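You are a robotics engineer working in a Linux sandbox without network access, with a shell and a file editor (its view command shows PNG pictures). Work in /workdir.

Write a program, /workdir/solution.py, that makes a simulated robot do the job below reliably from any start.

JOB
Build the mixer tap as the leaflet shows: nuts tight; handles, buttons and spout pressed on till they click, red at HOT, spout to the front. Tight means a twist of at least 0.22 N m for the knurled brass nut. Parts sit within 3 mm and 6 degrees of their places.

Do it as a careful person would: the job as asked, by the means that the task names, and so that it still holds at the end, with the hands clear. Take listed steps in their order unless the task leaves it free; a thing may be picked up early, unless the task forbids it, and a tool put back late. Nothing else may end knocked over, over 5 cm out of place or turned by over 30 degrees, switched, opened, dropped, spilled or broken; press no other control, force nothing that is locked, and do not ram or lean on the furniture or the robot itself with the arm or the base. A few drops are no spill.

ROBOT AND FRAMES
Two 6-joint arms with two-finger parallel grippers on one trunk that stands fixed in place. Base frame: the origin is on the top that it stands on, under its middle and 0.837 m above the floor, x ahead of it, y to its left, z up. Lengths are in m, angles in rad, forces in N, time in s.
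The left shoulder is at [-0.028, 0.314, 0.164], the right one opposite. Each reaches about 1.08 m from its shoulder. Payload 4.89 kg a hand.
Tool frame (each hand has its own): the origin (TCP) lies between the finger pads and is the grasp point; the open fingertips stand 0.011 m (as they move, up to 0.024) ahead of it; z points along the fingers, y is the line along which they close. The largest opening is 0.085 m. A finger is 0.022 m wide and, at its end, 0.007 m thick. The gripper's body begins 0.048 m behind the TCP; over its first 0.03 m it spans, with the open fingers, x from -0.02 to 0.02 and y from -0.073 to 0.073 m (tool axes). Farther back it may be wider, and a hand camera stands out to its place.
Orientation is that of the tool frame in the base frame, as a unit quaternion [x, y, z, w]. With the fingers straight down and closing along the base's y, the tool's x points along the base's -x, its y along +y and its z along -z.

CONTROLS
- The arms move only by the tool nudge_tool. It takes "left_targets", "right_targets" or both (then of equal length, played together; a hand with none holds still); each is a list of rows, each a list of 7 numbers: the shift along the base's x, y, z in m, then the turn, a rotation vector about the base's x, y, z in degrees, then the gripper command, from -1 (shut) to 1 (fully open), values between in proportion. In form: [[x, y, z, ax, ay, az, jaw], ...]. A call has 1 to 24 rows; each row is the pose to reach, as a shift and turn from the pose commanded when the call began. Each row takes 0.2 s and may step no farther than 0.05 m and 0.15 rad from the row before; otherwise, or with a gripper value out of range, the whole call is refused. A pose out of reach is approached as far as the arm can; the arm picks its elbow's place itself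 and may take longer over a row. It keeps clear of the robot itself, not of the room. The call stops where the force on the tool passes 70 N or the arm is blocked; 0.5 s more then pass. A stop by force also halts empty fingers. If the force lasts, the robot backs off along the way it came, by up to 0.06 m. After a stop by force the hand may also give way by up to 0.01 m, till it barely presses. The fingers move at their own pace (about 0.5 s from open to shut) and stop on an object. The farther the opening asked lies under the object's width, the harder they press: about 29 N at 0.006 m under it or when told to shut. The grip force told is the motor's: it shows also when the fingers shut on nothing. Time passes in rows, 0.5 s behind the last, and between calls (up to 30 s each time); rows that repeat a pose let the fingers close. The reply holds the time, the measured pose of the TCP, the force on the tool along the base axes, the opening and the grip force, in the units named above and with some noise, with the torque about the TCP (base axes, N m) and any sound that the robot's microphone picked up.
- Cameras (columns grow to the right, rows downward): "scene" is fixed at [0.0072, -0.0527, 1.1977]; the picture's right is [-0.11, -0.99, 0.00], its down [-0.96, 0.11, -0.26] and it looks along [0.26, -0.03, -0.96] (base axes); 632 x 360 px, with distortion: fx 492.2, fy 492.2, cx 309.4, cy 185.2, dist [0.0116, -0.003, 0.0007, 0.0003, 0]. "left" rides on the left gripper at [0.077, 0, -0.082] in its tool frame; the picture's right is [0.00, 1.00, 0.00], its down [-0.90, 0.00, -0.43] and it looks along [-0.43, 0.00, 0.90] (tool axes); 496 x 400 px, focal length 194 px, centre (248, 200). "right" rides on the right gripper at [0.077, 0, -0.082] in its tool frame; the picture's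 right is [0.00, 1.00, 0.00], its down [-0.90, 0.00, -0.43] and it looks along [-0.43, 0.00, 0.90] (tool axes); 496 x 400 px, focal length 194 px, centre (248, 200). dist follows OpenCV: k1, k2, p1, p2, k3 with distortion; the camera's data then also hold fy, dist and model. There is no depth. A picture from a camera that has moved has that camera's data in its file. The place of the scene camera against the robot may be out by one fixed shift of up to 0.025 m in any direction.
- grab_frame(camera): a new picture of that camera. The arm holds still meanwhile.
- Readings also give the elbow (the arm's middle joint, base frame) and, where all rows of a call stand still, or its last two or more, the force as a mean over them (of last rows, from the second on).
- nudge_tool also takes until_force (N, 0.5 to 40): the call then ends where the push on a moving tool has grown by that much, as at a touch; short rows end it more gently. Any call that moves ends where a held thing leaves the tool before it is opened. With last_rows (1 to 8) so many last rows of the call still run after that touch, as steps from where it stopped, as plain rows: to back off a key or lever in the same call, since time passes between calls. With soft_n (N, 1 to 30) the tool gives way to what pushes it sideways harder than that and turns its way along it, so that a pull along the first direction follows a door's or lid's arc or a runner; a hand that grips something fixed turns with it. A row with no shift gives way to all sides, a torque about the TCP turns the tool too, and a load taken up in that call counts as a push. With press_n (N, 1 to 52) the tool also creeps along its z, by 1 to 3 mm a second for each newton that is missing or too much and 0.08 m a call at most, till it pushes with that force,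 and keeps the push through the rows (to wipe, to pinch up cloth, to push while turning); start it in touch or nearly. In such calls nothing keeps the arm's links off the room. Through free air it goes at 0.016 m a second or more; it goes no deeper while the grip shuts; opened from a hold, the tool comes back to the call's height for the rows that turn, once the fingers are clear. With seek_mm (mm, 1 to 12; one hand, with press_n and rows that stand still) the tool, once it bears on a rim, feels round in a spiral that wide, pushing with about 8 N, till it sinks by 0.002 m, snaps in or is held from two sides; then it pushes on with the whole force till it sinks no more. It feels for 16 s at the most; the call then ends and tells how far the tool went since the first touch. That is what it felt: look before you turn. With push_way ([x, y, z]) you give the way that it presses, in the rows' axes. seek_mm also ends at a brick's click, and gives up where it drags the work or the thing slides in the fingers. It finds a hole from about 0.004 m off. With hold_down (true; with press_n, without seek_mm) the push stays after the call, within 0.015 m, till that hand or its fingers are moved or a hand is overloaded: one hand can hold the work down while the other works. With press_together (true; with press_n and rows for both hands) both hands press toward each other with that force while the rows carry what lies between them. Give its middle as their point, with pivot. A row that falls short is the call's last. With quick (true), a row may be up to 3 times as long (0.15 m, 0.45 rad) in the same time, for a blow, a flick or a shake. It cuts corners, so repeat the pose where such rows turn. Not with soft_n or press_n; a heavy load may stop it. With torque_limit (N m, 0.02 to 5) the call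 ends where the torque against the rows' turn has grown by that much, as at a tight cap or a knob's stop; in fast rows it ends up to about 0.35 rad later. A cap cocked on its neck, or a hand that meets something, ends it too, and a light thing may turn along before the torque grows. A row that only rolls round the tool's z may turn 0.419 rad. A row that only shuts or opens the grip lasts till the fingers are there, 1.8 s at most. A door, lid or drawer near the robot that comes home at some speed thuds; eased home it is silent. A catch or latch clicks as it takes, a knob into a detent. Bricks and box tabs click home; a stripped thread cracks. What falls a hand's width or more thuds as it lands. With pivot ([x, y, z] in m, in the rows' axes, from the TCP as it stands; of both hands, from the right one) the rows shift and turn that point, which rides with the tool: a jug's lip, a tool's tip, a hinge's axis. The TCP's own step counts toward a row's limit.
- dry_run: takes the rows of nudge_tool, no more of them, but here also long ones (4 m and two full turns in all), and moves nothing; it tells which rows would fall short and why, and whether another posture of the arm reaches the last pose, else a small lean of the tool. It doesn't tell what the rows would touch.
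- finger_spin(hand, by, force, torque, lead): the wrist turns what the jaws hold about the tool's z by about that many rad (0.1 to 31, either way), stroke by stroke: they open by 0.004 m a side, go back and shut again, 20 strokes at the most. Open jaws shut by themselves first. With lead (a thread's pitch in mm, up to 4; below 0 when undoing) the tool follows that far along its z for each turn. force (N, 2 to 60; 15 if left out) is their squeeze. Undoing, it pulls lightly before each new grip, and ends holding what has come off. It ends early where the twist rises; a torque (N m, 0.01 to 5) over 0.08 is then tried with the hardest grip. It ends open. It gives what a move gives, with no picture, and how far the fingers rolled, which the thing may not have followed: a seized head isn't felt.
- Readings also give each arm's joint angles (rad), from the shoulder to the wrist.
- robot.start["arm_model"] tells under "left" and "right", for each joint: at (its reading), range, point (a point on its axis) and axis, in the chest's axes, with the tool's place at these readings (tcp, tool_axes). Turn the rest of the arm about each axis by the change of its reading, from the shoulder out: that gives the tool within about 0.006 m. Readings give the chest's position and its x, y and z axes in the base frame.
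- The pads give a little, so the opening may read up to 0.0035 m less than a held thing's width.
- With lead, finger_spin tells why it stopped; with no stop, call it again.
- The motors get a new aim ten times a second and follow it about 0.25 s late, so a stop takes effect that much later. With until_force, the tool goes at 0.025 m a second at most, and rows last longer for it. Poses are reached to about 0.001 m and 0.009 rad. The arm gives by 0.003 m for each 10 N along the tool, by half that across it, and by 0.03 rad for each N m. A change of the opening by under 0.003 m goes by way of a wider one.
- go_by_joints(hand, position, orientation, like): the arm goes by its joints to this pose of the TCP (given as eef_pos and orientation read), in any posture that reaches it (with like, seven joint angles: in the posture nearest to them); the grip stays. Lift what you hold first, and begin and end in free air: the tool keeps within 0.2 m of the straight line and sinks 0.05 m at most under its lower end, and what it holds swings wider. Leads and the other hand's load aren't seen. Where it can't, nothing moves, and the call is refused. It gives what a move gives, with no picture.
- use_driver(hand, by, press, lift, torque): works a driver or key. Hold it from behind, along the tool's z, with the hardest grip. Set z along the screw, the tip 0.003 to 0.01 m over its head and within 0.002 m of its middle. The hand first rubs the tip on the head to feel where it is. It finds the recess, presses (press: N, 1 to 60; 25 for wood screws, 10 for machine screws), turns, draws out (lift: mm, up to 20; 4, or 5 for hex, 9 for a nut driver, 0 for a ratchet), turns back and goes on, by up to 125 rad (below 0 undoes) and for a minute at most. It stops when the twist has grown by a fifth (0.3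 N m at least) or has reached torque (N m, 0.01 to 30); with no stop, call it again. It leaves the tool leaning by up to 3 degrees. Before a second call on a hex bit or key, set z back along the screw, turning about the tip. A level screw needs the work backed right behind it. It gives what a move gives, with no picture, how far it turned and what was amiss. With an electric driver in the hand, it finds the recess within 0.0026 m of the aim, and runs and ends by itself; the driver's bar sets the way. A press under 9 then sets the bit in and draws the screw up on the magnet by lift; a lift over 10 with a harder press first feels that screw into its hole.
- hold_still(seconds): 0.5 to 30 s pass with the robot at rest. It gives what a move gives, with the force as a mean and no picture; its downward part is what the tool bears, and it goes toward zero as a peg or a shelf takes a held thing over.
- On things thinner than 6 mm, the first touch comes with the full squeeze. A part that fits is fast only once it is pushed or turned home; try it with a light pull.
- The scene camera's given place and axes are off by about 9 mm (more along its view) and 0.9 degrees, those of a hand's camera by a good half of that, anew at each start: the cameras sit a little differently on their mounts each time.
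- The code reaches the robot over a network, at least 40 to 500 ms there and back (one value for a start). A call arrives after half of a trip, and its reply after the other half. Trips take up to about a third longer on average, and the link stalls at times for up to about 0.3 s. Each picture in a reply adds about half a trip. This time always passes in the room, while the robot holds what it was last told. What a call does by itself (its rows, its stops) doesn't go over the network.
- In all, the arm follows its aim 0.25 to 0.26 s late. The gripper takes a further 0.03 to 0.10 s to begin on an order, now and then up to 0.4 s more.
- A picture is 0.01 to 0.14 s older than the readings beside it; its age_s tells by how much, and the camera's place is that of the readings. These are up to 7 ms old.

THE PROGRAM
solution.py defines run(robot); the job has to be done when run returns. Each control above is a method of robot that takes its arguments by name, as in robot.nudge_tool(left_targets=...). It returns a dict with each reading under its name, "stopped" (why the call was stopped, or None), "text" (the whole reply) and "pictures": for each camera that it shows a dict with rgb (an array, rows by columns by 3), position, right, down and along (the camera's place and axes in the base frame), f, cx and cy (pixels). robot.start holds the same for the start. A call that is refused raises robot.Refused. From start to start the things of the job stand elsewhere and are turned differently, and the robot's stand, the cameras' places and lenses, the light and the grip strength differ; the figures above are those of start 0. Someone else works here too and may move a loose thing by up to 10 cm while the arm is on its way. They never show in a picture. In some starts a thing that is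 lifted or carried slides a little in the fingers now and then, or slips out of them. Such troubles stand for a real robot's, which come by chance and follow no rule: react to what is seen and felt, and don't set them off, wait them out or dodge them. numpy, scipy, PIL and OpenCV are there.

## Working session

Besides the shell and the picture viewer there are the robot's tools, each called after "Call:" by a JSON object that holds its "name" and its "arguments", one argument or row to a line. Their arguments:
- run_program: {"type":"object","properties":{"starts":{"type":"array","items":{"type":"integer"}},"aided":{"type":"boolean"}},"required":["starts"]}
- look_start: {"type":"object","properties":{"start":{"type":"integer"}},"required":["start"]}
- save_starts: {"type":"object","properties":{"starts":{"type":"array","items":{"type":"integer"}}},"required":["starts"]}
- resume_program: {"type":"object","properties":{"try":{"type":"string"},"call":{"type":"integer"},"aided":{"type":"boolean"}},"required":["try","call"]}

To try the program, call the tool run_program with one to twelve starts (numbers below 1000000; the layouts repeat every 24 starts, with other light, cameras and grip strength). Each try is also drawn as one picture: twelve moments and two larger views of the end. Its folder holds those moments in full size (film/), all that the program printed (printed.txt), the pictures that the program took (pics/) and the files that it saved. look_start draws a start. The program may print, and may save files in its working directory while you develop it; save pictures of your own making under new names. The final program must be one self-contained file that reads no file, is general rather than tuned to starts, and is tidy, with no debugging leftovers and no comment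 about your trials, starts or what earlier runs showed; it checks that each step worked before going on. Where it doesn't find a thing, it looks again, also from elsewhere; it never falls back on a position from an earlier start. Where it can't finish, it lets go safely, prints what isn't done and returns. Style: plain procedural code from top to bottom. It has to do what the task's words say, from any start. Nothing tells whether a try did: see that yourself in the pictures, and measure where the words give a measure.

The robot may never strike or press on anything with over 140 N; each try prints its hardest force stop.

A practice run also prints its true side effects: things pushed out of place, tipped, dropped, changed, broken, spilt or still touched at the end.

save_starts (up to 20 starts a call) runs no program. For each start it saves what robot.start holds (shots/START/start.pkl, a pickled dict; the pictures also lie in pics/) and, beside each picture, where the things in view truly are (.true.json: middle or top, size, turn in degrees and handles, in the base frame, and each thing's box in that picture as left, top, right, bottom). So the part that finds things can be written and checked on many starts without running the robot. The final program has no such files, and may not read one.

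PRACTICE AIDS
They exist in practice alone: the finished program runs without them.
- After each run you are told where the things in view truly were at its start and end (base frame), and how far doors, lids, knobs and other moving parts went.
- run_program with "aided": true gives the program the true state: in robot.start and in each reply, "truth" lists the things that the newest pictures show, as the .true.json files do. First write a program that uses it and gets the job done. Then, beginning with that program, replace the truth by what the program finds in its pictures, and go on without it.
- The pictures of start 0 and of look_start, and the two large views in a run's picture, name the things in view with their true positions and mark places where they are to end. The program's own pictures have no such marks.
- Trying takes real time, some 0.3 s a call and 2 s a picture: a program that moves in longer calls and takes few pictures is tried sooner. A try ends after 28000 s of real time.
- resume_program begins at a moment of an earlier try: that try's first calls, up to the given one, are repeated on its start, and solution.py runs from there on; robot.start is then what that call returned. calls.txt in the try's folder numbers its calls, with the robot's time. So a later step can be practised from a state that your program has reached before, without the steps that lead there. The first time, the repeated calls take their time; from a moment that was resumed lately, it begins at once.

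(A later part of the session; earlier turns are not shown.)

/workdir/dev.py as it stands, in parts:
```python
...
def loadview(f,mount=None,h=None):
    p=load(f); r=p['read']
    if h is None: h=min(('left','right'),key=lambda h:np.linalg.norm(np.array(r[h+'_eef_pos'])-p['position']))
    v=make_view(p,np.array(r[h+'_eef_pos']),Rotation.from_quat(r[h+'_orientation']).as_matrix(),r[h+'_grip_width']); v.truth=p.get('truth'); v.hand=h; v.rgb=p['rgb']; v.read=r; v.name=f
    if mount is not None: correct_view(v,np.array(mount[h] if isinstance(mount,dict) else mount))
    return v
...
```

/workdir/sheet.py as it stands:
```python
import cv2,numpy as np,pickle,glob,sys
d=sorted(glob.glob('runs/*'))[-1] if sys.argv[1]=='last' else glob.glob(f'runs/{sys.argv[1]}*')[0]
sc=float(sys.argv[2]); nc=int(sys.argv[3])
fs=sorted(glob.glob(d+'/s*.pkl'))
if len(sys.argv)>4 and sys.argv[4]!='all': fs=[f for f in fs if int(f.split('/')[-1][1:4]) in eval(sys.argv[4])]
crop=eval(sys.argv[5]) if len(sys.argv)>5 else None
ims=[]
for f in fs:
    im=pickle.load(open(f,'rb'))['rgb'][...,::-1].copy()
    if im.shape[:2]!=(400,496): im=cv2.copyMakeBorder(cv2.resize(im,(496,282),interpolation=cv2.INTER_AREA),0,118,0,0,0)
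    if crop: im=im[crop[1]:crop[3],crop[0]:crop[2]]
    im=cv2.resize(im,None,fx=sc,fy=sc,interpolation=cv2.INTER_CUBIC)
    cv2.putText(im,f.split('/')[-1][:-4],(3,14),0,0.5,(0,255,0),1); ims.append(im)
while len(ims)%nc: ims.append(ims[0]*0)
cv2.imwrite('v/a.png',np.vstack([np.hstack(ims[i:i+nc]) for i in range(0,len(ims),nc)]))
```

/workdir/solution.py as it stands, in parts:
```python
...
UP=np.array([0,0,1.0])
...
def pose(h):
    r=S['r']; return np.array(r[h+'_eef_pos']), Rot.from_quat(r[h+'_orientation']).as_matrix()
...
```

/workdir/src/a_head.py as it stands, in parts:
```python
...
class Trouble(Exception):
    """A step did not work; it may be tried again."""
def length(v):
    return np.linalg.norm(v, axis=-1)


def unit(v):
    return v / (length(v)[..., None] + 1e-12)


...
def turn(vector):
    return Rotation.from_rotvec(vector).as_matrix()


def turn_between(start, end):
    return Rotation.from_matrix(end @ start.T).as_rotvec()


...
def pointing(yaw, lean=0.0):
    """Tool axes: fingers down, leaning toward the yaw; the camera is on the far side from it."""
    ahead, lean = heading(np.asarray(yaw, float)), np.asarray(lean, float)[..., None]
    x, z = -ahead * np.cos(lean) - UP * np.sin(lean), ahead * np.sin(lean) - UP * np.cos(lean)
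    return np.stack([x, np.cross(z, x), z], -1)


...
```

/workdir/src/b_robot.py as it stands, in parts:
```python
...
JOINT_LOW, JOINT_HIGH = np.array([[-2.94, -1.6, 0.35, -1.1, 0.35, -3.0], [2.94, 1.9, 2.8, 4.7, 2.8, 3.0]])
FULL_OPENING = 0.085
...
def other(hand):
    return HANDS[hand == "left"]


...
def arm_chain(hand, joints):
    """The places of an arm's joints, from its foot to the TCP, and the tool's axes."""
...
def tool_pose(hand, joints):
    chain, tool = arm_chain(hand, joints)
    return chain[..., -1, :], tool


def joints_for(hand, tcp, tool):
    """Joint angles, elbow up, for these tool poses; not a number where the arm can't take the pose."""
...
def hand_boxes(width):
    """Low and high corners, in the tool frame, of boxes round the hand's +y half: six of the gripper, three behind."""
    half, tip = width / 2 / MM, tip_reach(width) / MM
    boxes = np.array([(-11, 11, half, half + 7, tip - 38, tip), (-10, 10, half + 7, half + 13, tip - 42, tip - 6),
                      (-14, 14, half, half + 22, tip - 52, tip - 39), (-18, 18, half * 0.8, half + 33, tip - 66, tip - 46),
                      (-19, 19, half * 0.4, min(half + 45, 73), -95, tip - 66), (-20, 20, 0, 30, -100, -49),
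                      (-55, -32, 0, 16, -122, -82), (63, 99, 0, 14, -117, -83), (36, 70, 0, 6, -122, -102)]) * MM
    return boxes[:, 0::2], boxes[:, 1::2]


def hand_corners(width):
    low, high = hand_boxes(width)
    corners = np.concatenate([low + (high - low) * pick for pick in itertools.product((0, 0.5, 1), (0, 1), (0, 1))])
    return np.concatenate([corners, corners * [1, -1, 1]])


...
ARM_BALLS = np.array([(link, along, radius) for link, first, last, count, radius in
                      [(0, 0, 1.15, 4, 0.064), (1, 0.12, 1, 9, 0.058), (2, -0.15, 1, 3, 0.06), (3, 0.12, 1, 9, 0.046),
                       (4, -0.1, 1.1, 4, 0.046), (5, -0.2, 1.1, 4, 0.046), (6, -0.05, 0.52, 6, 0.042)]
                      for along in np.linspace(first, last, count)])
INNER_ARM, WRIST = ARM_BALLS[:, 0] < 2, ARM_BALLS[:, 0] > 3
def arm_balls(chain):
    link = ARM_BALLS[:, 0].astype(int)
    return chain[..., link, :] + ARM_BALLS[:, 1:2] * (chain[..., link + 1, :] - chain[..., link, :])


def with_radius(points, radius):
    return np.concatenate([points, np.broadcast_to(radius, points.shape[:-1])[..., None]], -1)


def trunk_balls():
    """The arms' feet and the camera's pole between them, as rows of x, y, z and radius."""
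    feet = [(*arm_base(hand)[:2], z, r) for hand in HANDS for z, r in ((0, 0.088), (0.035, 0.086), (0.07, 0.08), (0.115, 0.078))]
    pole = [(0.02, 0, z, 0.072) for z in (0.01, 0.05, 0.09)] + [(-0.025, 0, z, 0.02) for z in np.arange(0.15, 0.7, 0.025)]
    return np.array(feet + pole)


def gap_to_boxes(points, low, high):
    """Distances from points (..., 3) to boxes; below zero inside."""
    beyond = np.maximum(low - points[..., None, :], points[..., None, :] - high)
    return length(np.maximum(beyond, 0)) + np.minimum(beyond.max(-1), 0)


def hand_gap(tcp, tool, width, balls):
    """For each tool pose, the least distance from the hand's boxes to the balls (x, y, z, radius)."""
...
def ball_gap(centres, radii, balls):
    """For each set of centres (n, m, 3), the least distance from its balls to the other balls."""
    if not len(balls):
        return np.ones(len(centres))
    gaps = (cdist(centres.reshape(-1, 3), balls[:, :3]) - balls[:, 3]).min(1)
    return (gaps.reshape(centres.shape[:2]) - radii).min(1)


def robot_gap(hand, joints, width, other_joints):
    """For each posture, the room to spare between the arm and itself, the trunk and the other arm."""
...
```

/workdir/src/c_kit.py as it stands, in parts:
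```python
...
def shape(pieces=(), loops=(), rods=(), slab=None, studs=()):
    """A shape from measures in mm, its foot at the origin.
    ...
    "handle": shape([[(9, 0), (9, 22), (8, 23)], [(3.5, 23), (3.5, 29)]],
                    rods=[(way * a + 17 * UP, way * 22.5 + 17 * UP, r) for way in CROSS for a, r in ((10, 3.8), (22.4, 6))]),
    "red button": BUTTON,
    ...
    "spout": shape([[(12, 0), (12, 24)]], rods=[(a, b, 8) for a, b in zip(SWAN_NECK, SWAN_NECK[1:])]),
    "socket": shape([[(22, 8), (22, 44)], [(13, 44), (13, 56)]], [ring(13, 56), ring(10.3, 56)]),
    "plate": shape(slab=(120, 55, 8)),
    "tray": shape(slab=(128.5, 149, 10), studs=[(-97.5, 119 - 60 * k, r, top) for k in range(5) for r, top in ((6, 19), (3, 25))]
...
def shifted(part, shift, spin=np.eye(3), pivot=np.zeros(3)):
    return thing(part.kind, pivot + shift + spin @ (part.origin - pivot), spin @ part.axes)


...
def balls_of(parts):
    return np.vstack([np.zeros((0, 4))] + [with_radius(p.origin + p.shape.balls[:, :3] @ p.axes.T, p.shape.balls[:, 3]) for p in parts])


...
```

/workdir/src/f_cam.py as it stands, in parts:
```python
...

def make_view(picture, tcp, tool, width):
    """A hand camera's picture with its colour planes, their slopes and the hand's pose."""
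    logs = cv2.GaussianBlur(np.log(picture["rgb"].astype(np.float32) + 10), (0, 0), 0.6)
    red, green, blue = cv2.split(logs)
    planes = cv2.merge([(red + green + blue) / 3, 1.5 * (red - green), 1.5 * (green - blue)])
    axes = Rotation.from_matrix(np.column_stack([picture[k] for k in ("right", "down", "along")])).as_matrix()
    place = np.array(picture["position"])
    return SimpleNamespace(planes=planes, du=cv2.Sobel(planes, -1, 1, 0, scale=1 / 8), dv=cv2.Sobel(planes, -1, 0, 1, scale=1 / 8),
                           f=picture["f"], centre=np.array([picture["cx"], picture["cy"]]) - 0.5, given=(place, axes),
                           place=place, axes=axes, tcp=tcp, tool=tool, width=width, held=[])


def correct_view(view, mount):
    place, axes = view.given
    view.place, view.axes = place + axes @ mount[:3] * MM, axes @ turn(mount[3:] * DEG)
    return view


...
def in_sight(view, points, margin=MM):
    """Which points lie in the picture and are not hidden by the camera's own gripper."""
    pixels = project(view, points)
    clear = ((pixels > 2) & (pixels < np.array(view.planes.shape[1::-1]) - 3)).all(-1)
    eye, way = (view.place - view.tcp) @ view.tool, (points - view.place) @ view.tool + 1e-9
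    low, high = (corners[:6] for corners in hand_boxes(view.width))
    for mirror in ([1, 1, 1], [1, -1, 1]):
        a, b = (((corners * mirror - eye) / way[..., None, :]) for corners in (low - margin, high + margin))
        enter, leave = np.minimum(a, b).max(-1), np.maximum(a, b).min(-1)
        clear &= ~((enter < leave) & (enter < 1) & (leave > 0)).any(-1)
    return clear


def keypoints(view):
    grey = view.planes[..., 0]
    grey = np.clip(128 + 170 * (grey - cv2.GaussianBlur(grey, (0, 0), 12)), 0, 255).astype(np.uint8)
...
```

View /workdir/v/a.png

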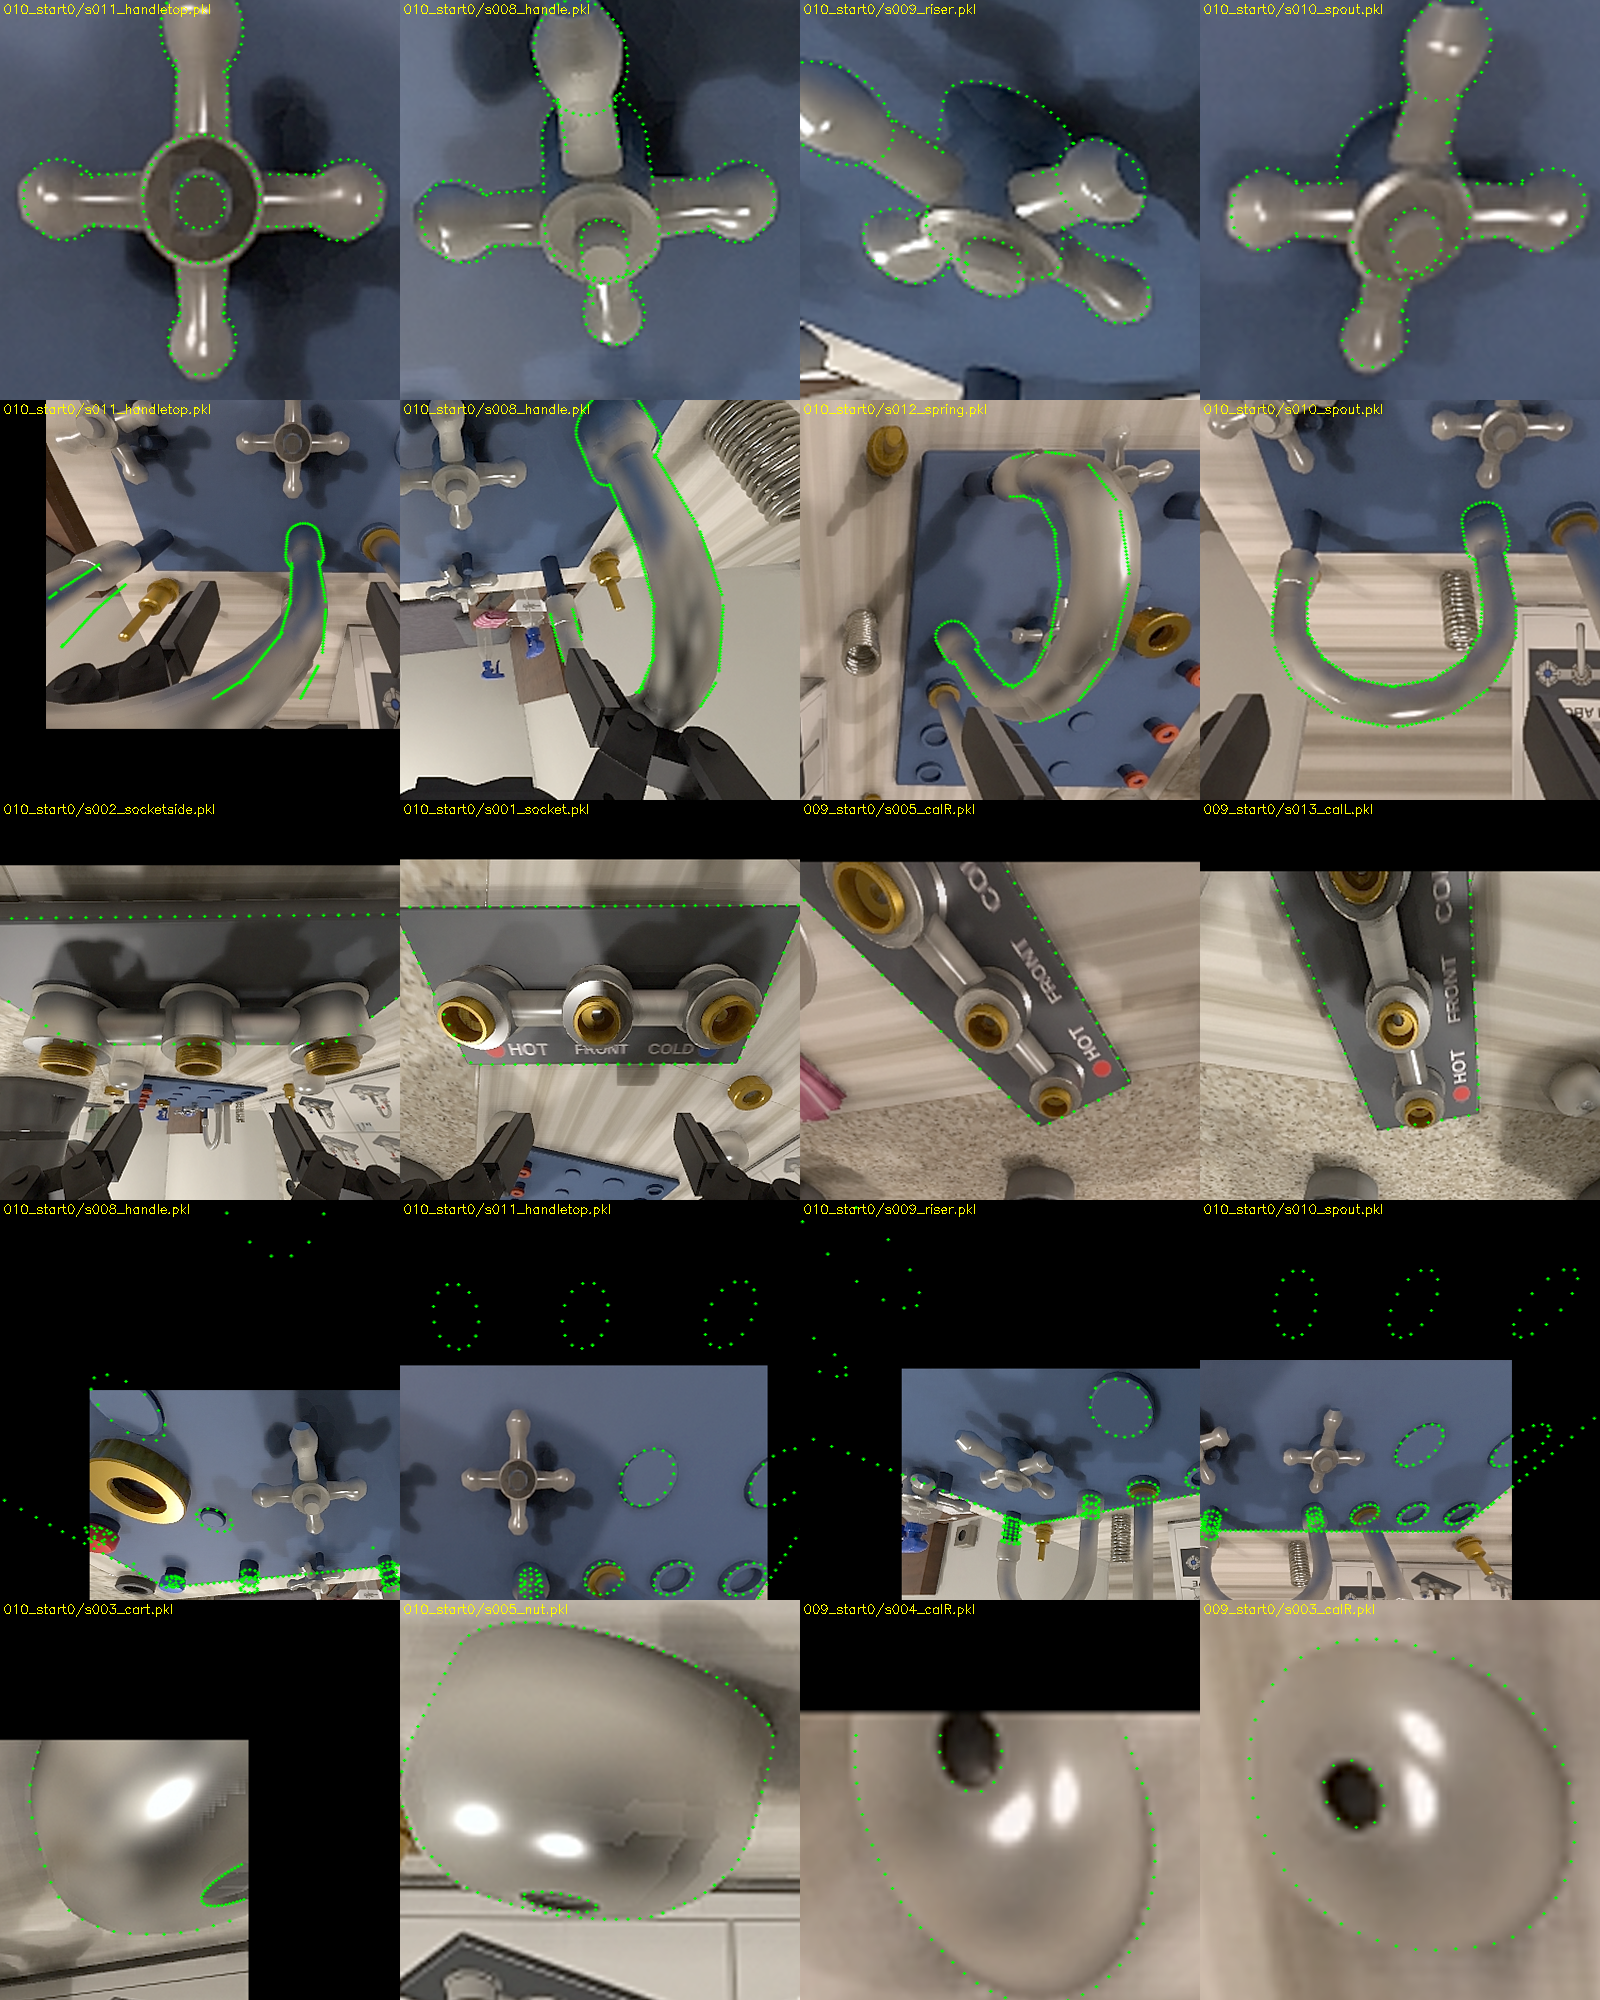

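```bash
cd /workdir && python3 - <<'E'
s=open('src/b_robot.py').read()
s=s.replace("(-55, -32, 0, 16, -122, -82), (63, 99, 0, 14, -117, -83), (36, 70, 0, 6, -122, -102)","(-58, -32, 0, 18, -122, -79), (60, 102, 0, 17, -117, -80), (36, 70, 0, 8, -122, -99)")
open('src/b_robot.py','w').write(s)
s=open('src/c_kit.py').read()
s=s.replace('slab=(120, 55, 8)','slab=(120, 55, 13)').replace("[(22, 8), (22, 44)]","[(22, 13), (22, 44)]").replace("((10, 3.8), (22.4, 6))","((10, 3.7), (22.45, 5.8))")
open('src/c_kit.py','w').write(s)
s=open('src/f_cam.py').read()
s=s.replace("def make_view(picture, tcp, tool, width):","def make_view(picture, tcp, tool, width, robot_balls):").replace("width=width, held=[])","width=width, robot=robot_balls, held=[])")
s=s.replace('''"""Which points lie in the picture and are not hidden by the camera's own gripper."""''','''"""Which points lie in the picture and are not hidden by the robot."""''')
s=s.replace('''.any(-1)
    return clear
''','''.any(-1)
    centres, radii = view.robot[:, :3] - view.place, view.robot[:, 3]
    passing = unit(points - view.place) @ centres.T
    hit = (dot(centres, centres) - passing ** 2 < radii ** 2) & (passing > 0) & (passing < length(points - view.place)[..., None])
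    return clear & ~hit.any(-1)
''')
s+='''

def take_view(hand):
    picture = call("grab_frame", camera=hand)["pictures"][hand]
    arms = [with_radius(arm_balls(arm_chain(side, joints_of(side))[0]), ARM_BALLS[:, 2] - 0.004) for side in (hand, other(hand))]
    robot_balls = np.vstack([arms[0][~WRIST], arms[1], trunk_balls()[:11] - [0, 0, 0, 0.016]])
    view = correct_view(make_view(picture, *pose_of(hand), width_of(hand), robot_balls), now.mount[hand])
    view.held = [held_part(hand)] if now.load else []
    return view
'''
open('src/f_cam.py','w').write(s)
E
cat > src/d_room.py <<'E'


# ---------------------------------------------------------------- room to move

# Space that the arms keep out of, as low and high corners: wall, wall cupboards, the sink's side and its tap, the counter's end.
KEEP_OUT = np.array([[(0.68, -2, -1), (2, 2, 2)], [(0.36, -2, 0.64), (2, 2, 2)], [(0, 0.6, -1), (2, 2, 2)],
                     [(0.48, 0.2, -1), (2, 0.5, 0.4)], [(-0.15, -2, -1), (2, -0.77, 0.26)], [(-0.15, -2, -1), (0.06, -0.6, 0.14)]])
LEAFLET_LEAN, LEAFLET_LENGTH, LEAFLET_WIDTH = 36 * DEG, 0.328, 0.42
TRAVEL_FLOOR, TRAVEL_GAP = 0.062, 0.018


def leaflet_block(foot, width):
    return foot, turn(EY * LEAFLET_LEAN), np.array([-0.004, -width / 2, 0]), np.array([0.2, width / 2, LEAFLET_LENGTH])


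def room_gap(points):
    """Distances from points to the room's fittings and the leaflet."""
    foot, axes, low, high = now.leaflet
    return np.minimum(gap_to_boxes(points, KEEP_OUT[:, 0], KEEP_OUT[:, 1]).min(-1),
                      gap_to_boxes((points - foot) @ axes, low[None], high[None])[..., 0])


def ground_gap(points, things):
    """Distances from points to the counter and the slabs on it. Height is well known, so it counts threefold."""
    stretch = np.array([1, 1, 3])
    gaps = [3 * points[..., 2]]
    for part in things:
        if part.shape.slab is not None:
            high = part.shape.slab[None] * stretch
            gaps.append(gap_to_boxes((points - part.origin) @ part.axes * stretch, -high, high)[..., 0])
    return np.min(gaps, 0)


def carried(tcp, tool, points):
    return tcp[:, None] + np.einsum("nij,mj->nmi", tool, points)


def balls_near(things, places, reach):
    balls = balls_of(things)
    return balls[((balls[:, :3] > places.min(0) - reach) & (balls[:, :3] < places.max(0) + reach)).all(1)]


def scene_gap(hand, joints, width, things):
    """For each posture, how near the hand and the arm come to the things and the room."""
    chain, tool = arm_chain(hand, joints)
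    tcp, outer = chain[:, -1], ARM_BALLS[:, 0] > 0
    corners, arm, radii = carried(tcp, tool, hand_corners(width)), arm_balls(chain)[:, outer], ARM_BALLS[outer, 2]
    return np.min([hand_gap(tcp, tool, width, balls_near(things, tcp, 0.17)), ground_gap(corners, things).min(1),
                   room_gap(corners[:, ::2]).min(1), (np.minimum(room_gap(arm), arm[..., 2] - 0.015) - radii).min(1),
                   ball_gap(arm[:, -14:], radii[-14:] + 0.005, balls_of(things)[::9])], 0)


def travel_gap(hand, joints):
    """As scene_gap for the hand with its load, kept over the height of the small parts; -1 where it meets the robot."""
    width = max(now.jaw[hand], width_of(hand))
    tcp, tool = tool_pose(hand, joints)
    gaps, lowest = scene_gap(hand, joints, width, now.things), carried(tcp, tool, hand_corners(width))[..., 2].min(1)
    if now.load:
        balls = balls_of([now.load])
        balls = balls[::1 + len(balls) // 45]
        load = carried(tcp, tool, balls[:, :3])
        gaps = np.min([gaps, ball_gap(load, balls[:, 3], balls_near(now.things, tcp, 0.17)), (room_gap(load) - balls[:, 3]).min(1),
                       ball_gap(load, balls[:, 3], trunk_balls())], 0)
        lowest = np.minimum(lowest, load[..., 2].min(1))
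    free = robot_gap(hand, joints, width, joints_of(other(hand))) > -0.004
    return np.where(free, np.minimum(gaps, lowest - now.floor), -1)
E
cat > src/e_move.py <<'E'


# ---------------------------------------------------------------- moving

PARKED = {"left": joints_for("left", np.array([0.27, 0.33, 0.28]), pointing(-90 * DEG)),
          "right": np.array([-2.9, 0.1, 1.5, 1.6, np.pi / 2, 0])}


def call(name, **arguments):
    reply = getattr(now.robot, name)(**arguments)
    if "left_eef_pos" in reply:
        now.reading = reply
    return reply


def pose_of(hand):
    return np.array(now.reading[hand + "_eef_pos"]), Rotation.from_quat(now.reading[hand + "_orientation"]).as_matrix()


def joints_of(hand):
    return np.delete(now.reading[hand + "_joint angles"], 2)


def width_of(hand):
    return float(np.clip(now.reading[hand + "_grip_width"], 0, FULL_OPENING))


def held_part(hand):
    tcp, tool = pose_of(hand)
    return shifted(now.load, tcp, tool)


def rows_for(hand, path):
    start, axes = now.aim[hand]
    jaw = now.jaw[hand] / FULL_OPENING * 2 - 1
    return {hand + "_targets": [np.concatenate([tcp - start, turn_between(axes, tool) / DEG, [jaw]]).tolist() for tcp, tool in path]}


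def play(hand, path, **options):
    """Takes the tool through these poses. Tells whether it came to the last one."""
    while path:
        near = list(itertools.takewhile(lambda pose: length(turn_between(now.aim[hand][1], pose[1])) < 1.9, path[:24]))
        reply = call("nudge_tool", **rows_for(hand, near), **options)
        tcp, tool = pose_of(hand)
        arrived = not reply["stopped"] and length(tcp - near[-1][0]) < 0.006 and length(turn_between(tool, near[-1][1])) < 0.06
        now.aim[hand] = near[-1] if arrived and "press_n" not in options else (tcp, tool)
        now.clicked |= any(word in str(reply.get("heard")) for word in ("snap", "click"))
        if now.load and width_of(hand) < now.held_width * 0.5:
            raise Trouble("it slipped out of the fingers")
        if not arrived:
            return False
        path = path[len(near):]
    return True


def straight(hand, tcp, tool=None, step=0.04, **options):
    start, axes = now.aim[hand]
    twist = np.zeros(3) if tool is None else turn_between(axes, tool)
    count = max(1, int(np.ceil(max(length(tcp - start) / step, length(twist) / 0.12))))
    return play(hand, [(start + (tcp - start) * k / count, turn(twist * k / count) @ axes) for k in range(1, count + 1)], **options)


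def stay(hand, rows=1, **options):
    return play(hand, [now.aim[hand]] * rows, **options)


def set_jaw(hand, width):
    now.jaw[hand] = min(width, FULL_OPENING)
    stay(hand, 2)


def between(hand, stops, step, turn_step):
    """Postures from stop to stop, evenly by the joints, with the tool going no more than a step each time."""
    postures = [stops[0]]
    for start, end in zip(stops, stops[1:]):
        tcp, tool = tool_pose(hand, np.linspace(start, end, 9))
        turns = Rotation.from_matrix(tool[1:] @ tool[:-1].transpose(0, 2, 1)).magnitude()
        count = int(np.ceil(8 * max(length(np.diff(tcp, axis=0)).max() / step, turns.max() / turn_step) - 0.02))
        postures += list(np.linspace(start, end, count + 1)[1:])
    return np.array(postures)


def lowest_clear(hand, tcp, tool):
    """The lowest place, at or over this one, from which the hand can travel; else the one with the most room."""
    places = tcp + np.arange(0, 0.24, 0.008)[:, None] * UP
    postures = joints_for(hand, places, np.broadcast_to(tool, (len(places), 3, 3)))
    postures = postures[np.cumsum(np.isnan(postures[:, 0])) == 0]
    return places[np.minimum(travel_gap(hand, postures), TRAVEL_GAP).argmax()] if len(postures) else tcp


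def route(hand, start, goal):
    """Postures to pass on a clear way from the start to the goal, as low as may be."""
    def raised(joints, height):
        tcp, tool = tool_pose(hand, joints)
        higher = joints_for(hand, tcp + max(0, height - tcp[2]) * UP, tool)
        return joints if np.isnan(higher[0]) else higher

    needed = min(TRAVEL_GAP, *travel_gap(hand, np.array([start, goal]))) - 0.003
    lowest, chance = min(tool_pose(hand, joints)[0][2] for joints in (start, goal)), np.random.default_rng(0)
    for attempt in range(120):
        height, aside = lowest + 0.025 * attempt, 0
        if attempt > 9:
            height, aside = chance.uniform(lowest, 0.34), chance.normal(0, [0.2, 0.15, 0.2, 0.2, 0.1, 0.6])
        ends = [raised(joints, height) for joints in (start, goal)]
        middle = raised(np.clip((ends[0] + ends[1]) / 2 + aside, JOINT_LOW + 0.01, JOINT_HIGH - 0.01), height)
        stops = [start, ends[0], middle, ends[1], goal]
        if all(travel_gap(hand, between(hand, stops, step, step * 9)).min() >= needed for step in (0.05, 0.013)):
            return stops
    raise Trouble(f"there is no clear way for the {hand} arm")


def lift_clear(hand):
    tcp, tool = now.aim[hand]
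    top = lowest_clear(hand, tcp, tool)
    if top[2] > tcp[2]:
        straight(hand, top, step=0.025)


def travel(hand, goal):
    lift_clear(hand)
    start = joints_for(hand, *now.aim[hand])
    stops = route(hand, joints_of(hand) if np.isnan(start[0]) else start, goal)
    if not play(hand, list(zip(*tool_pose(hand, between(hand, stops, 0.044, 0.12)[1:])))):
        raise Trouble(f"the {hand} arm was held up on its way")


def go(hand, tcp, tool):
    """Takes the hand over to this pose and lowers it there, feeling for things in the way."""
    if now.busy != hand:
        park(other(hand))
        now.busy = hand
    top = lowest_clear(hand, tcp, tool)
    goal = joints_for(hand, top, tool)
    if np.isnan(goal[0]):
        raise Trouble(f"the {hand} arm does not reach that far")
    travel(hand, goal)
    if top[2] > tcp[2] and not straight(hand, tcp, step=0.02, until_force=6):
        raise Trouble("something is in the way of the hand")


def park(hand):
    goal = PARKED[hand].copy()
    if hand == "right":
        goal[5] = np.clip(joints_of(hand)[5], -2.5, 2.5)
    if abs(joints_of(hand) - goal).max() > 0.1:
        travel(hand, goal)
E
cat > src/h_find.py <<'E'


# ---------------------------------------------------------------- finding things

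# Poses of each hand for looking over the whole top: x, y, z, yaw and lean (degrees).
LOOKOUTS = {"right": [(0.34, -0.6, 0.22, 80, -10), (0.46, -0.52, 0.22, 10, -10), (0.36, -0.43, 0.22, -90, 0), (0.42, -0.26, 0.22, -20, 0),
                      (0.43, -0.12, 0.23, 45, 10), (0.33, -0.04, 0.21, 100, -15), (0.27, -0.12, 0.2, 170, 25), (0.31, -0.3, 0.21, 190, 0)],
            "left": [(0.28, 0.06, 0.21, 30, -15), (0.43, 0.03, 0.23, -20, 10), (0.4, -0.16, 0.22, -60, 0), (0.26, -0.3, 0.2, -90, 10),
                     (0.27, -0.2, 0.2, -160, 0), (0.25, 0.02, 0.2, -175, 25), (0.32, -0.05, 0.21, -110, -15)]}


def look_over(hand):
    views = []
    for *tcp, yaw, lean in LOOKOUTS[hand]:
        go(hand, np.array(tcp), pointing(yaw * DEG, lean * DEG))
        views.append(take_view(hand))
    return views
E
cat > src/z_run.py <<'E'


def begin(robot):
    now.robot, now.reading, now.busy, now.load, now.clicked = robot, robot.start, None, None, False
    now.aim = {hand: pose_of(hand) for hand in HANDS}
    now.jaw = {hand: FULL_OPENING for hand in HANDS}
    now.mount = {hand: np.zeros(6) for hand in HANDS}
    now.things, now.floor, now.leaflet = [], 0.14, leaflet_block(np.array([0.49, -0.2, 0]), 0.7)


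def run(robot):
    begin(robot)
    for hand in ("right", "left"):
        look_over(hand)
E
cat > devtail.py <<'E'


# ---- development only
import pickle, time as _time
np.set_printoptions(precision=4, suppress=True, linewidth=200)
_D = dict(n=0, calls=0, t0=_time.time())
def log(*a):
    with open('log.txt', 'a') as f: print('[%d %.0fs]' % (_D['calls'], now.reading['clock']), *a, file=f)
_call = call
def call(name, **kw):
    r = _call(name, **kw); _D['calls'] += 1; _D['last'] = r
    h = kw.get('hand') or kw.get('camera') or ('left' if 'left_targets' in kw else 'right')
    if name == 'grab_frame': return r
    opt = {k: v for k, v in kw.items() if not k.endswith('_targets')}
    extra = {k: str(v)[:260] for k, v in r.items() if not k.startswith(('left_', 'right_', 'chest', 'head ', 'left joints', 'right joints')) and k not in ('text', 'clock', 'truth', 'pictures') and v is not None}
    if 'stopped' in extra: extra['stopped'] = extra['stopped'].replace("the force on the tool changed by as much as was asked; the commanded pose now lies on the row's line, as far along as the tool got", 'touch')
    if 'reach' in r['text'] or name == 'dry_run': extra['text'] = ' | '.join(l for l in r['text'].split('\n') if 'reach' in l)[:300]
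    R = now.reading
    log('   .', name[:5], h, len(kw.get(h + '_targets', [])), opt or '', np.round(np.array(R[h + '_eef_pos']) * 1000, 1), 'F', R[h + '_wrist_force'], 'w', R[h + '_grip_width'], extra or '')
    return r
_take_view = take_view
def take_view(hand):
    v = _take_view(hand); r = _D['last']; _D['n'] += 1
    d = dict(r['pictures'][hand]); d['truth'] = r.get('truth'); d['read'] = {k: x for k, x in now.reading.items() if k not in ('pictures', 'truth')}
    d['mount'] = now.mount[hand]; d['robot'] = v.robot; d['held'] = [(p.kind, p.origin, p.axes) for p in v.held]
    d['things'] = [(p.kind, p.origin, p.axes) for p in now.things]
    v.name = f"s{_D['n']:03d}_{hand}"; v.truth = d['truth']
    pickle.dump(d, open(v.name + '.pkl', 'wb')); log('   view', v.name)
    return v
E
cat > build.sh <<'E'
#!/bin/bash
# ./build.sh [dev]
cat src/[a-z]_*.py > solution.py
if [ "$1" = dev ]; then cat devtail.py >> solution.py; fi
python3 -m py_compile solution.py && wc -l solution.py
E
chmod +x build.sh
sed -i "s/r\[h+'_grip_width'\]); v.truth/r[h+'_grip_width'],p.get('robot',np.zeros((0,4)))); v.held=[thing(*x) for x in p.get('held',[])]; v.things=[thing(*x) for x in p.get('things',[])]; v.truth/" dev.py
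cat > fake.py <<'E'
from dev import *
class Fake:
    """kinematic stand-in"""
    def __init__(s,start):
        s.r={k:v for k,v in start.items() if k not in('pictures','truth')}; s.start=dict(s.r); s.t=0; s.calls=0; s.trace=[]
    def nudge_tool(s,**kw):
        h='left' if 'left_targets' in kw else 'right'; rows=np.array(kw[h+'_targets']); assert len(rows)<=24
        d=np.diff(np.vstack([np.zeros(7),rows]),axis=0); assert length(d[:,:3]).max()<=0.05 and length(d[:,3:6]).max()*DEG<=0.15,(length(d[:,:3]).max(),length(d[:,3:6]).max()*DEG)
        p=np.array(s.r[h+'_eef_pos'])+rows[-1,:3]; R=turn(rows[-1,3:6]*DEG)@Rotation.from_quat(s.r[h+'_orientation']).as_matrix()
        q=joints_for(h,p,R); assert not np.isnan(q[0]),(p,R)
        s.r=dict(s.r); s.r[h+'_eef_pos']=p; s.r[h+'_orientation']=Rotation.from_matrix(R).as_quat(); s.r[h+'_joint angles']=np.insert(q,2,0); s.r['stopped']=None
        s.r[h+'_grip_width']=max((rows[-1,6]+1)/2*0.085,now.held_width if now.load else 0)
        s.t+=0.5+(max(len(rows)*.2,length(rows[-1,:3])/0.025) if 'until_force' in kw else len(rows)*.2); s.calls+=1; s.r['clock']=s.t; return s.r
E
cat > t6.py <<'E'
from fake import *
import dev
def tv(hand):
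    tcp,tool=pose_of(hand); A=tool@np.array([[0,1,0],[-.9,0,-.43],[-.43,0,.9]]).T
    pic=dict(rgb=np.zeros((400,496,3),np.uint8),right=A[:,0],down=A[:,1],along=A[:,2],position=tcp+tool@[.077,0,-.082],f=193.5,cx=248,cy=200)
    now.robot.grab_frame=lambda camera:dict(pictures={hand:pic}); return orig(hand)
orig=dev.take_view; dev.take_view=tv
for n in range(24):
    f=Fake(load(f'shots/{n}/start.pkl')); begin(f); t=time.time()
    try: vs=look_over('right')+look_over('left')
    except Trouble as e: print(n,e,pose_of('right')[0],pose_of('left')[0]); continue
    print(n,'sim',round(f.t),f.calls,'cpu %.1f'%(time.time()-t))
G=np.array([[[x,y,0.01] for y in np.arange(0.25,-0.72,-0.04)] for x in np.arange(0.66,0.05,-0.04)])
print(sum(in_sight(v,G)&(length(G-v.place)<0.46) for v in vs))
E
python3 t6.py
```

```text
0 sim 64 23 cpu 2.3
1 sim 64 23 cpu 2.0
2 sim 62 22 cpu 1.8
3 sim 63 22 cpu 2.0
4 sim 65 23 cpu 1.9
5 sim 63 22 cpu 1.6
6 sim 65 23 cpu 1.6
7 sim 65 23 cpu 1.5
8 sim 63 23 cpu 1.6
9 sim 65 23 cpu 1.5
10 sim 64 23 cpu 1.7
11 sim 63 22 cpu 1.6
12 sim 65 23 cpu 1.8
13 sim 63 22 cpu 1.6
14 sim 63 22 cpu 1.8
15 sim 64 22 cpu 1.5
16 sim 65 23 cpu 1.6
17 sim 63 22 cpu 1.6
18 sim 63 22 cpu 2.0
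19 sim 63 22 cpu 1.9
20 sim 66 24 cpu 1.5
21 sim 63 22 cpu 1.4
22 sim 63 22 cpu 1.8
23 sim 64 22 cpu 1.5
[[ 0  1  1  1  2  3  5  5  6  6  3  3  3  2  3  4  3  2  2  2  1  2  1  1  1]
 [ 1  1  1  1  4  5  5  6  6  6  5  4  3  3  4  3  3  3  2  3  3  3  1  1  2]
 [ 1  1  1  3  5  5  6  6  6  6  6  5  5  4  5  5  5  3  2  3  3  3  1  2  2]
 [ 1  1  1  5  5  7  6  6  6  7  6  6  8  8  5  5  7  4  2  2  3  2  2  2  2]
 [ 1  1  1  4  5  7  6  6  7  7  7  8  8  7  6  8  8  5  4  4  5  2  2  3  2]
 [ 1  2  3  3  4  6  6  6  7  7  8  9 10 10  8  8  8  8  6  5  5  4  3  3  2]
 [ 2  3  5  5  4  7  6  7  8  9  8 10 10 10  7  8  8  8  6  5  5  4  3  3  2]
 [ 2  2  5  5  5  7  9  9  9  9  9 11 11 11  8  8  7  7  7  7  6  4  4  3  2]
 [ 0  2  5  6  7  8 10 10 11 11 11 12 10 11  7  7  7  7  7  7  6  4  4  3  2]
 [ 0  2  5  6  7  8  9 10 11 11 11 11 12 12  9  8  8  7  7  7  6  4  4  3  2]
 [ 3  3  5  6  7  8  8 10 10 10  9 11 12 12 10  9  8  8  7  7  6  5  3  3  2]
 [ 3  4  5  6  7  7  8  8  9  8  9  9  9 10 11  8  8  6  6  7  4  2  1  2  1]
 [ 3  3  5  5  7  6  7  8  6  7  8  9  9 10  8  6  6  5  4  3  4  1  1  1  1]
 [ 3  3  4  5  5  5  6  7  6  7  6  8  8  8  7  6  4  5  3  3  3  2  1  1  1]
 [ 3  3  3  4  5  5  6  6  7  5  6  6  7  8  7  5  5  3  1  2  2  2  1  1  1]
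 [ 2  3  3  3  4  6  5  6  5  3  4  5  6  5  5  5  0  0  1  2  1  1  1  1  1]]
```

```bash
cd /workdir && python3 - <<'E'
s=open('src/h_find.py').read()
a=s.index('LOOKOUTS'); b=s.index('            "left"')
s=s[:a]+'''LOOKOUTS = {"right": [(0.31, -0.57, 0.21, -170, 0), (0.37, -0.43, 0.22, -100, 0), (0.48, -0.38, 0.22, -45, -5), (0.47, -0.54, 0.22, 15, -10),
                      (0.35, -0.6, 0.22, 75, -10), (0.42, -0.26, 0.22, 0, 0), (0.43, -0.12, 0.23, 45, 10), (0.33, -0.04, 0.21, 100, -15),
                      (0.27, -0.12, 0.2, 170, 25), (0.31, -0.3, 0.21, 190, 0)],
'''+s[b:]
open('src/h_find.py','w').write(s)
E
python3 t6.py | tail -22; ./build.sh dev
```

```text
18 sim 69 25 cpu 2.7
19 sim 69 25 cpu 2.5
20 sim 72 27 cpu 1.7
21 sim 70 25 cpu 1.4
22 sim 70 25 cpu 1.9
23 sim 70 25 cpu 1.7
[[ 0  1  1  1  2  3  5  5  5  6  5  5  4  3  4  4  4  3  3  3  4  3  1  1  1]
 [ 1  1  1  1  4  5  5  5  6  6  7  6  4  3  5  4  3  3  3  4  4  4  1  1  2]
 [ 1  1  1  3  5  5  5  6  6  6  7  6  6  4  6  6  5  3  4  4  4  4  4  2  2]
 [ 1  1  1  5  5  6  6  7  7  8  7  7  8  8  6  6  7  6  4  4  4  4  3  2  2]
 [ 1  1  1  4  5  7  6  6  8  8  8  9  9  8  7  9  9  7  7  5  5  2  3  3  3]
 [ 1  2  3  3  4  6  6  6  7  8  9 10 11 11  9  9 10 10  8  7  6  6  4  4  3]
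 [ 2  3  5  5  4  7  6  7  8  9  9 10 11 12  9 10 10 10  8  7  7  7  5  5  3]
 [ 2  2  5  5  6  7  9  9  9  9  9 11 12 13 10 10  9  9  9  9  8  7  6  5  3]
 [ 0  2  5  6  7  8 10 10 11 11 11 12 11 13  9  9  9  9  9  9  8  7  6  4  3]
 [ 0  2  5  6  7  9 10 11 11 11 11 11 13 14 11 10 10  9  9  9  8  6  6  4  3]
 [ 3  3  5  6  7  8  9 11 11 11 10 11 13 13 12 11  9  9  8  9  7  7  5  4  2]
 [ 3  4  5  6  7  7  8  8  9  8  9  9 10 11 11  9  9  7  8  8  6  5  3  2  2]
 [ 3  3  5  5  7  6  7  8  6  7  8  9 10 10 10  8  7  7  6  5  5  2  2  2  2]
 [ 3  3  4  5  5  5  6  7  6  7  6  8  9  8  8  7  6  6  4  4  4  2  2  2  2]
 [ 3  3  3  4  5  5  6  6  7  5  6  6  7  8  7  6  5  3  1  3  3  2  2  2  2]
 [ 2  3  3  3  4  6  5  6  5  3  4  5  6  5  5  5  0  0  1  2  2  2  2  2  2]]
779 solution.py
```

Call:
{"name": "run_program", "arguments": {
  "starts": [240,247],
  "aided": true
}}

```text
start 240: the program ran to its end; ended at 85 s after 44 calls; force stops 0; side effects: none; picture: runs/025_start240/film.png
truly, at the start (base frame, m): mixer body middle [0.263, -0.042, 0.028], turned 22.0 degrees; orange seal middle [0.248, -0.285, 0.022], turned -90.0 degrees; orange seal middle [0.248, -0.345, 0.022], turned -90.0 degrees; orange seal middle [0.248, -0.405, 0.022], turned -90.0 degrees; valve cartridge middle [0.498, -0.222, 0.026], turned -35.0 degrees; bell cover middle [0.216, -0.222, 0.017], turned 90.0 degrees; valve cartridge middle [0.497, -0.554, 0.026], turned -127.0 degrees; bell cover middle [0.474, -0.154, 0.017], turned 55.0 degrees; riser pipe middle [0.443, -0.38, 0.061], turned -90.0 degrees; coil spring middle [0.512, -0.439, 0.03], turned -122.0 degrees; black collar middle [0.188, -0.553, 0.005], turned 112.0 degrees; knurled brass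 nut middle [0.437, -0.073, 0.007], turned 94.0 degrees; knurled brass nut middle [0.295, -0.439, 0.017], turned 117.0 degrees; knurled brass nut middle [0.189, -0.38, 0.007], turned -123.0 degrees; cross handle middle [0.378, -0.441, 0.025], turned -90.0 degrees; cross handle middle [0.371, -0.535, 0.025], turned -73.0 degrees
truly, at the end (base frame, m): mixer body middle [0.263, -0.042, 0.028], turned 22.0 degrees; orange seal middle [0.248, -0.285, 0.022], turned -90.0 degrees; orange seal middle [0.248, -0.345, 0.022], turned -90.0 degrees; orange seal middle [0.248, -0.405, 0.022], turned -90.0 degrees; valve cartridge middle [0.498, -0.222, 0.026], turned -35.0 degrees; bell cover middle [0.216, -0.222, 0.017], turned 90.0 degrees; valve cartridge middle [0.497, -0.554, 0.026], turned -127.0 degrees; bell cover middle [0.474, -0.154, 0.017], turned 55.0 degrees; riser pipe middle [0.443, -0.38, 0.061], turned -90.0 degrees; coil spring middle [0.512, -0.439, 0.03], turned -122.0 degrees; black collar middle [0.188, -0.553, 0.005], turned 112.0 degrees; knurled brass nut middle [0.437, -0.073, 0.007], turned 94.0 degrees; knurled brass nut middle [0.295, -0.439, 0.017], turned 117.0 degrees; knurled brass nut middle [0.189, -0.38, 0.007], turned -123.0 degrees; cross handle middle [0.378, -0.441, 0.025], turned -90.0 degrees; red button middle [0.248, -0.465, 0.024], turned -90.0 degrees
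truly, parts that move: tap nozzle turns from 0 (shut) to 28 (open) degrees: -0 at the start, -0 to -0 on the way, -0 at the end

start 247: the program ran to its end; ended at 84 s after 44 calls; force stops 0; side effects: none; picture: runs/025_start247/film.png
truly, at the start (base frame, m): mixer body middle [0.423, -0.061, 0.028], turned -59.0 degrees; orange seal middle [0.248, -0.235, 0.022], turned -90.0 degrees; orange seal middle [0.248, -0.295, 0.022], turned -90.0 degrees; orange seal middle [0.248, -0.355, 0.022], turned -90.0 degrees; valve cartridge middle [0.274, -0.002, 0.026], turned -45.0 degrees; bell cover middle [0.378, -0.24, 0.027], turned -90.0 degrees; valve cartridge middle [0.509, -0.305, 0.026], turned 50.0 degrees; bell cover middle [0.513, -0.491, 0.017], turned -128.0 degrees; riser pipe middle [0.443, -0.33, 0.061], turned -90.0 degrees; coil spring middle [0.192, -0.3, 0.03], turned 8.0 degrees; black collar middle [0.19, -0.393, 0.005], turned -54.0 degrees; knurled brass nut middle [0.215, -0.124, 0.007], turned -103.0 degrees; knurled brass nut middle [0.495, -0.372, 0.007], turned -127.0 degrees; knurled brass nut middle [0.211, -0.528, 0.007], turned -39.0 degrees; cross handle middle [0.387, -0.399, 0.025], turned 174.0 degrees; red button middle [0.248, -0.415, 0.024], turned -90.0 degrees
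truly, at the end (base frame, m): mixer body middle [0.423, -0.061, 0.028], turned -59.0 degrees; orange seal middle [0.248, -0.235, 0.022], turned -90.0 degrees; orange seal middle [0.248, -0.295, 0.022], turned -90.0 degrees; orange seal middle [0.248, -0.355, 0.022], turned -90.0 degrees; valve cartridge middle [0.274, -0.002, 0.026], turned -45.0 degrees; bell cover middle [0.378, -0.24, 0.027], turned -90.0 degrees; valve cartridge middle [0.509, -0.305, 0.026], turned 50.0 degrees; bell cover middle [0.513, -0.491, 0.017], turned -128.0 degrees; riser pipe middle [0.443, -0.33, 0.061], turned -90.0 degrees; coil spring middle [0.192, -0.3, 0.03], turned 8.0 degrees; black collar middle [0.19, -0.393, 0.005], turned -54.0 degrees; knurled brass nut middle [0.215, -0.124, 0.007], turned -103.0 degrees; knurled brass nut middle [0.211, -0.528, 0.007], turned -39.0 degrees; cross handle middle [0.387, -0.399, 0.025], turned 174.0 degrees; red button middle [0.248, -0.415, 0.024], turned -90.0 degrees; cross handle middle [0.392, -0.494, 0.025], turned 170.0 degrees
```

```bash
cd /workdir; grep -v "view s" runs/025_start240/log.txt | cut -c1-200 | head -30; grep -c "stopped\|reach" runs/025*/log.txt; python3 sheet.py 025_start240 0.8 5 all
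```

```text
[1 5s]    . nudge left 18  [399.2 174.4 314.9] F [-0.3, 0.2, -0.5] w 0.0853 
[2 7s]    . nudge left 10  [269.4 330.2 278.9] F [-0.7, 0.2, 0.9] w 0.0853 
[3 8s]    . nudge right 1  [ 206.  -928.7  288.9] F [-0.6, 0.0, 0.3] w 0.0855 
[4 12s]    . nudge right 16  [ 306.5 -702.7  275. ] F [-0.7, 0.4, 0.0] w 0.0855 
[5 15s]    . nudge right 11  [ 310.6 -568.1  210.1] F [0.3, 0.4, 0.0] w 0.0855 
[7 18s]    . nudge right 12  [ 370.8 -430.1  220.2] F [0.5, 0.6, 0.3] w 0.0855 
[9 21s]    . nudge right 9  [ 479.8 -379.2  220.8] F [-0.4, 0.0, -0.9] w 0.0855 
[11 24s]    . nudge right 10  [ 471.9 -539.8  218.9] F [0.6, -0.6, -0.6] w 0.0855 
[13 27s]    . nudge right 10  [ 350.3 -598.9  221.1] F [0.9, 0.1, 0.3] w 0.0855 
[15 31s]    . nudge right 12  [ 418.1 -258.3  221.5] F [0.4, 0.7, 0.3] w 0.0855 
[17 33s]    . nudge right 8  [ 429.3 -118.7  231. ] F [0.0, -1.0, -0.5] w 0.0855 
[19 36s]    . nudge right 10  [329.5 -40.7 210.1] F [-0.4, -0.2, 0.6] w 0.0855 
[21 40s]    . nudge right 13  [ 270.1 -119.7  199.8] F [-0.3, -0.4, -0.6] w 0.0855 
[23 44s]    . nudge right 16  [ 293.4 -177.5  206.5] F [-0.7, 0.0, -0.2] w 0.0855 
[24 48s]    . nudge right 16  [ 307.2 -236.8  210.8] F [0.0, 0.1, -0.3] w 0.0855 
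[25 52s]    . nudge right 15  [ 311.  -290.3  210.2] F [-0.6, 0.2, -0.1] w 0.0855 
[26 53s]    . nudge right 3  [ 309.8 -300.   210. ] F [0.1, 0.1, 0.3] w 0.0855 
[28 60s]    . nudge right 24  [ -74.9 -872.4  321.3] F [-0.6, 0.2, -0.3] w 0.0855 
[29 63s]    . nudge right 10  [-424.9 -679.1  332.5] F [0.1, 0.1, 0.0] w 0.0855 
[30 67s]    . nudge left 16  [294.7  94.6 223.3] F [0.5, -0.1, 0.4] w 0.0853 
[31 68s]    . nudge left 2  [278.7  59.6 209.5] F [-0.1, -0.1, -1.0] w 0.0853 
[33 71s]    . nudge left 10  [430.4  29.8 229.5] F [-0.5, 0.1, 0.5] w 0.0853 
[35 73s]    . nudge left 6  [ 398.7 -160.5  218.9] F [0.7, -0.2, 0.6] w 0.0853 
[37 76s]    . nudge left 6  [ 258.2 -302.4  200.8] F [-0.2, 1.0, -0.2] w 0.0853 
[39 79s]    . nudge left 12  [ 269.9 -200.1  200.9] F [-0.2, -0.5, 0.1] w 0.0853 
[41 81s]    . nudge left 6  [249.2  17.5 200. ] F [0.5, -0.1, -0.3] w 0.0853 
[43 85s]    . nudge left 12  [320.5 -50.3 210. ] F [-0.6, 0.2, 0.0] w 0.0853 
runs/025_start240/log.txt:0
runs/025_start247/log.txt:0
```

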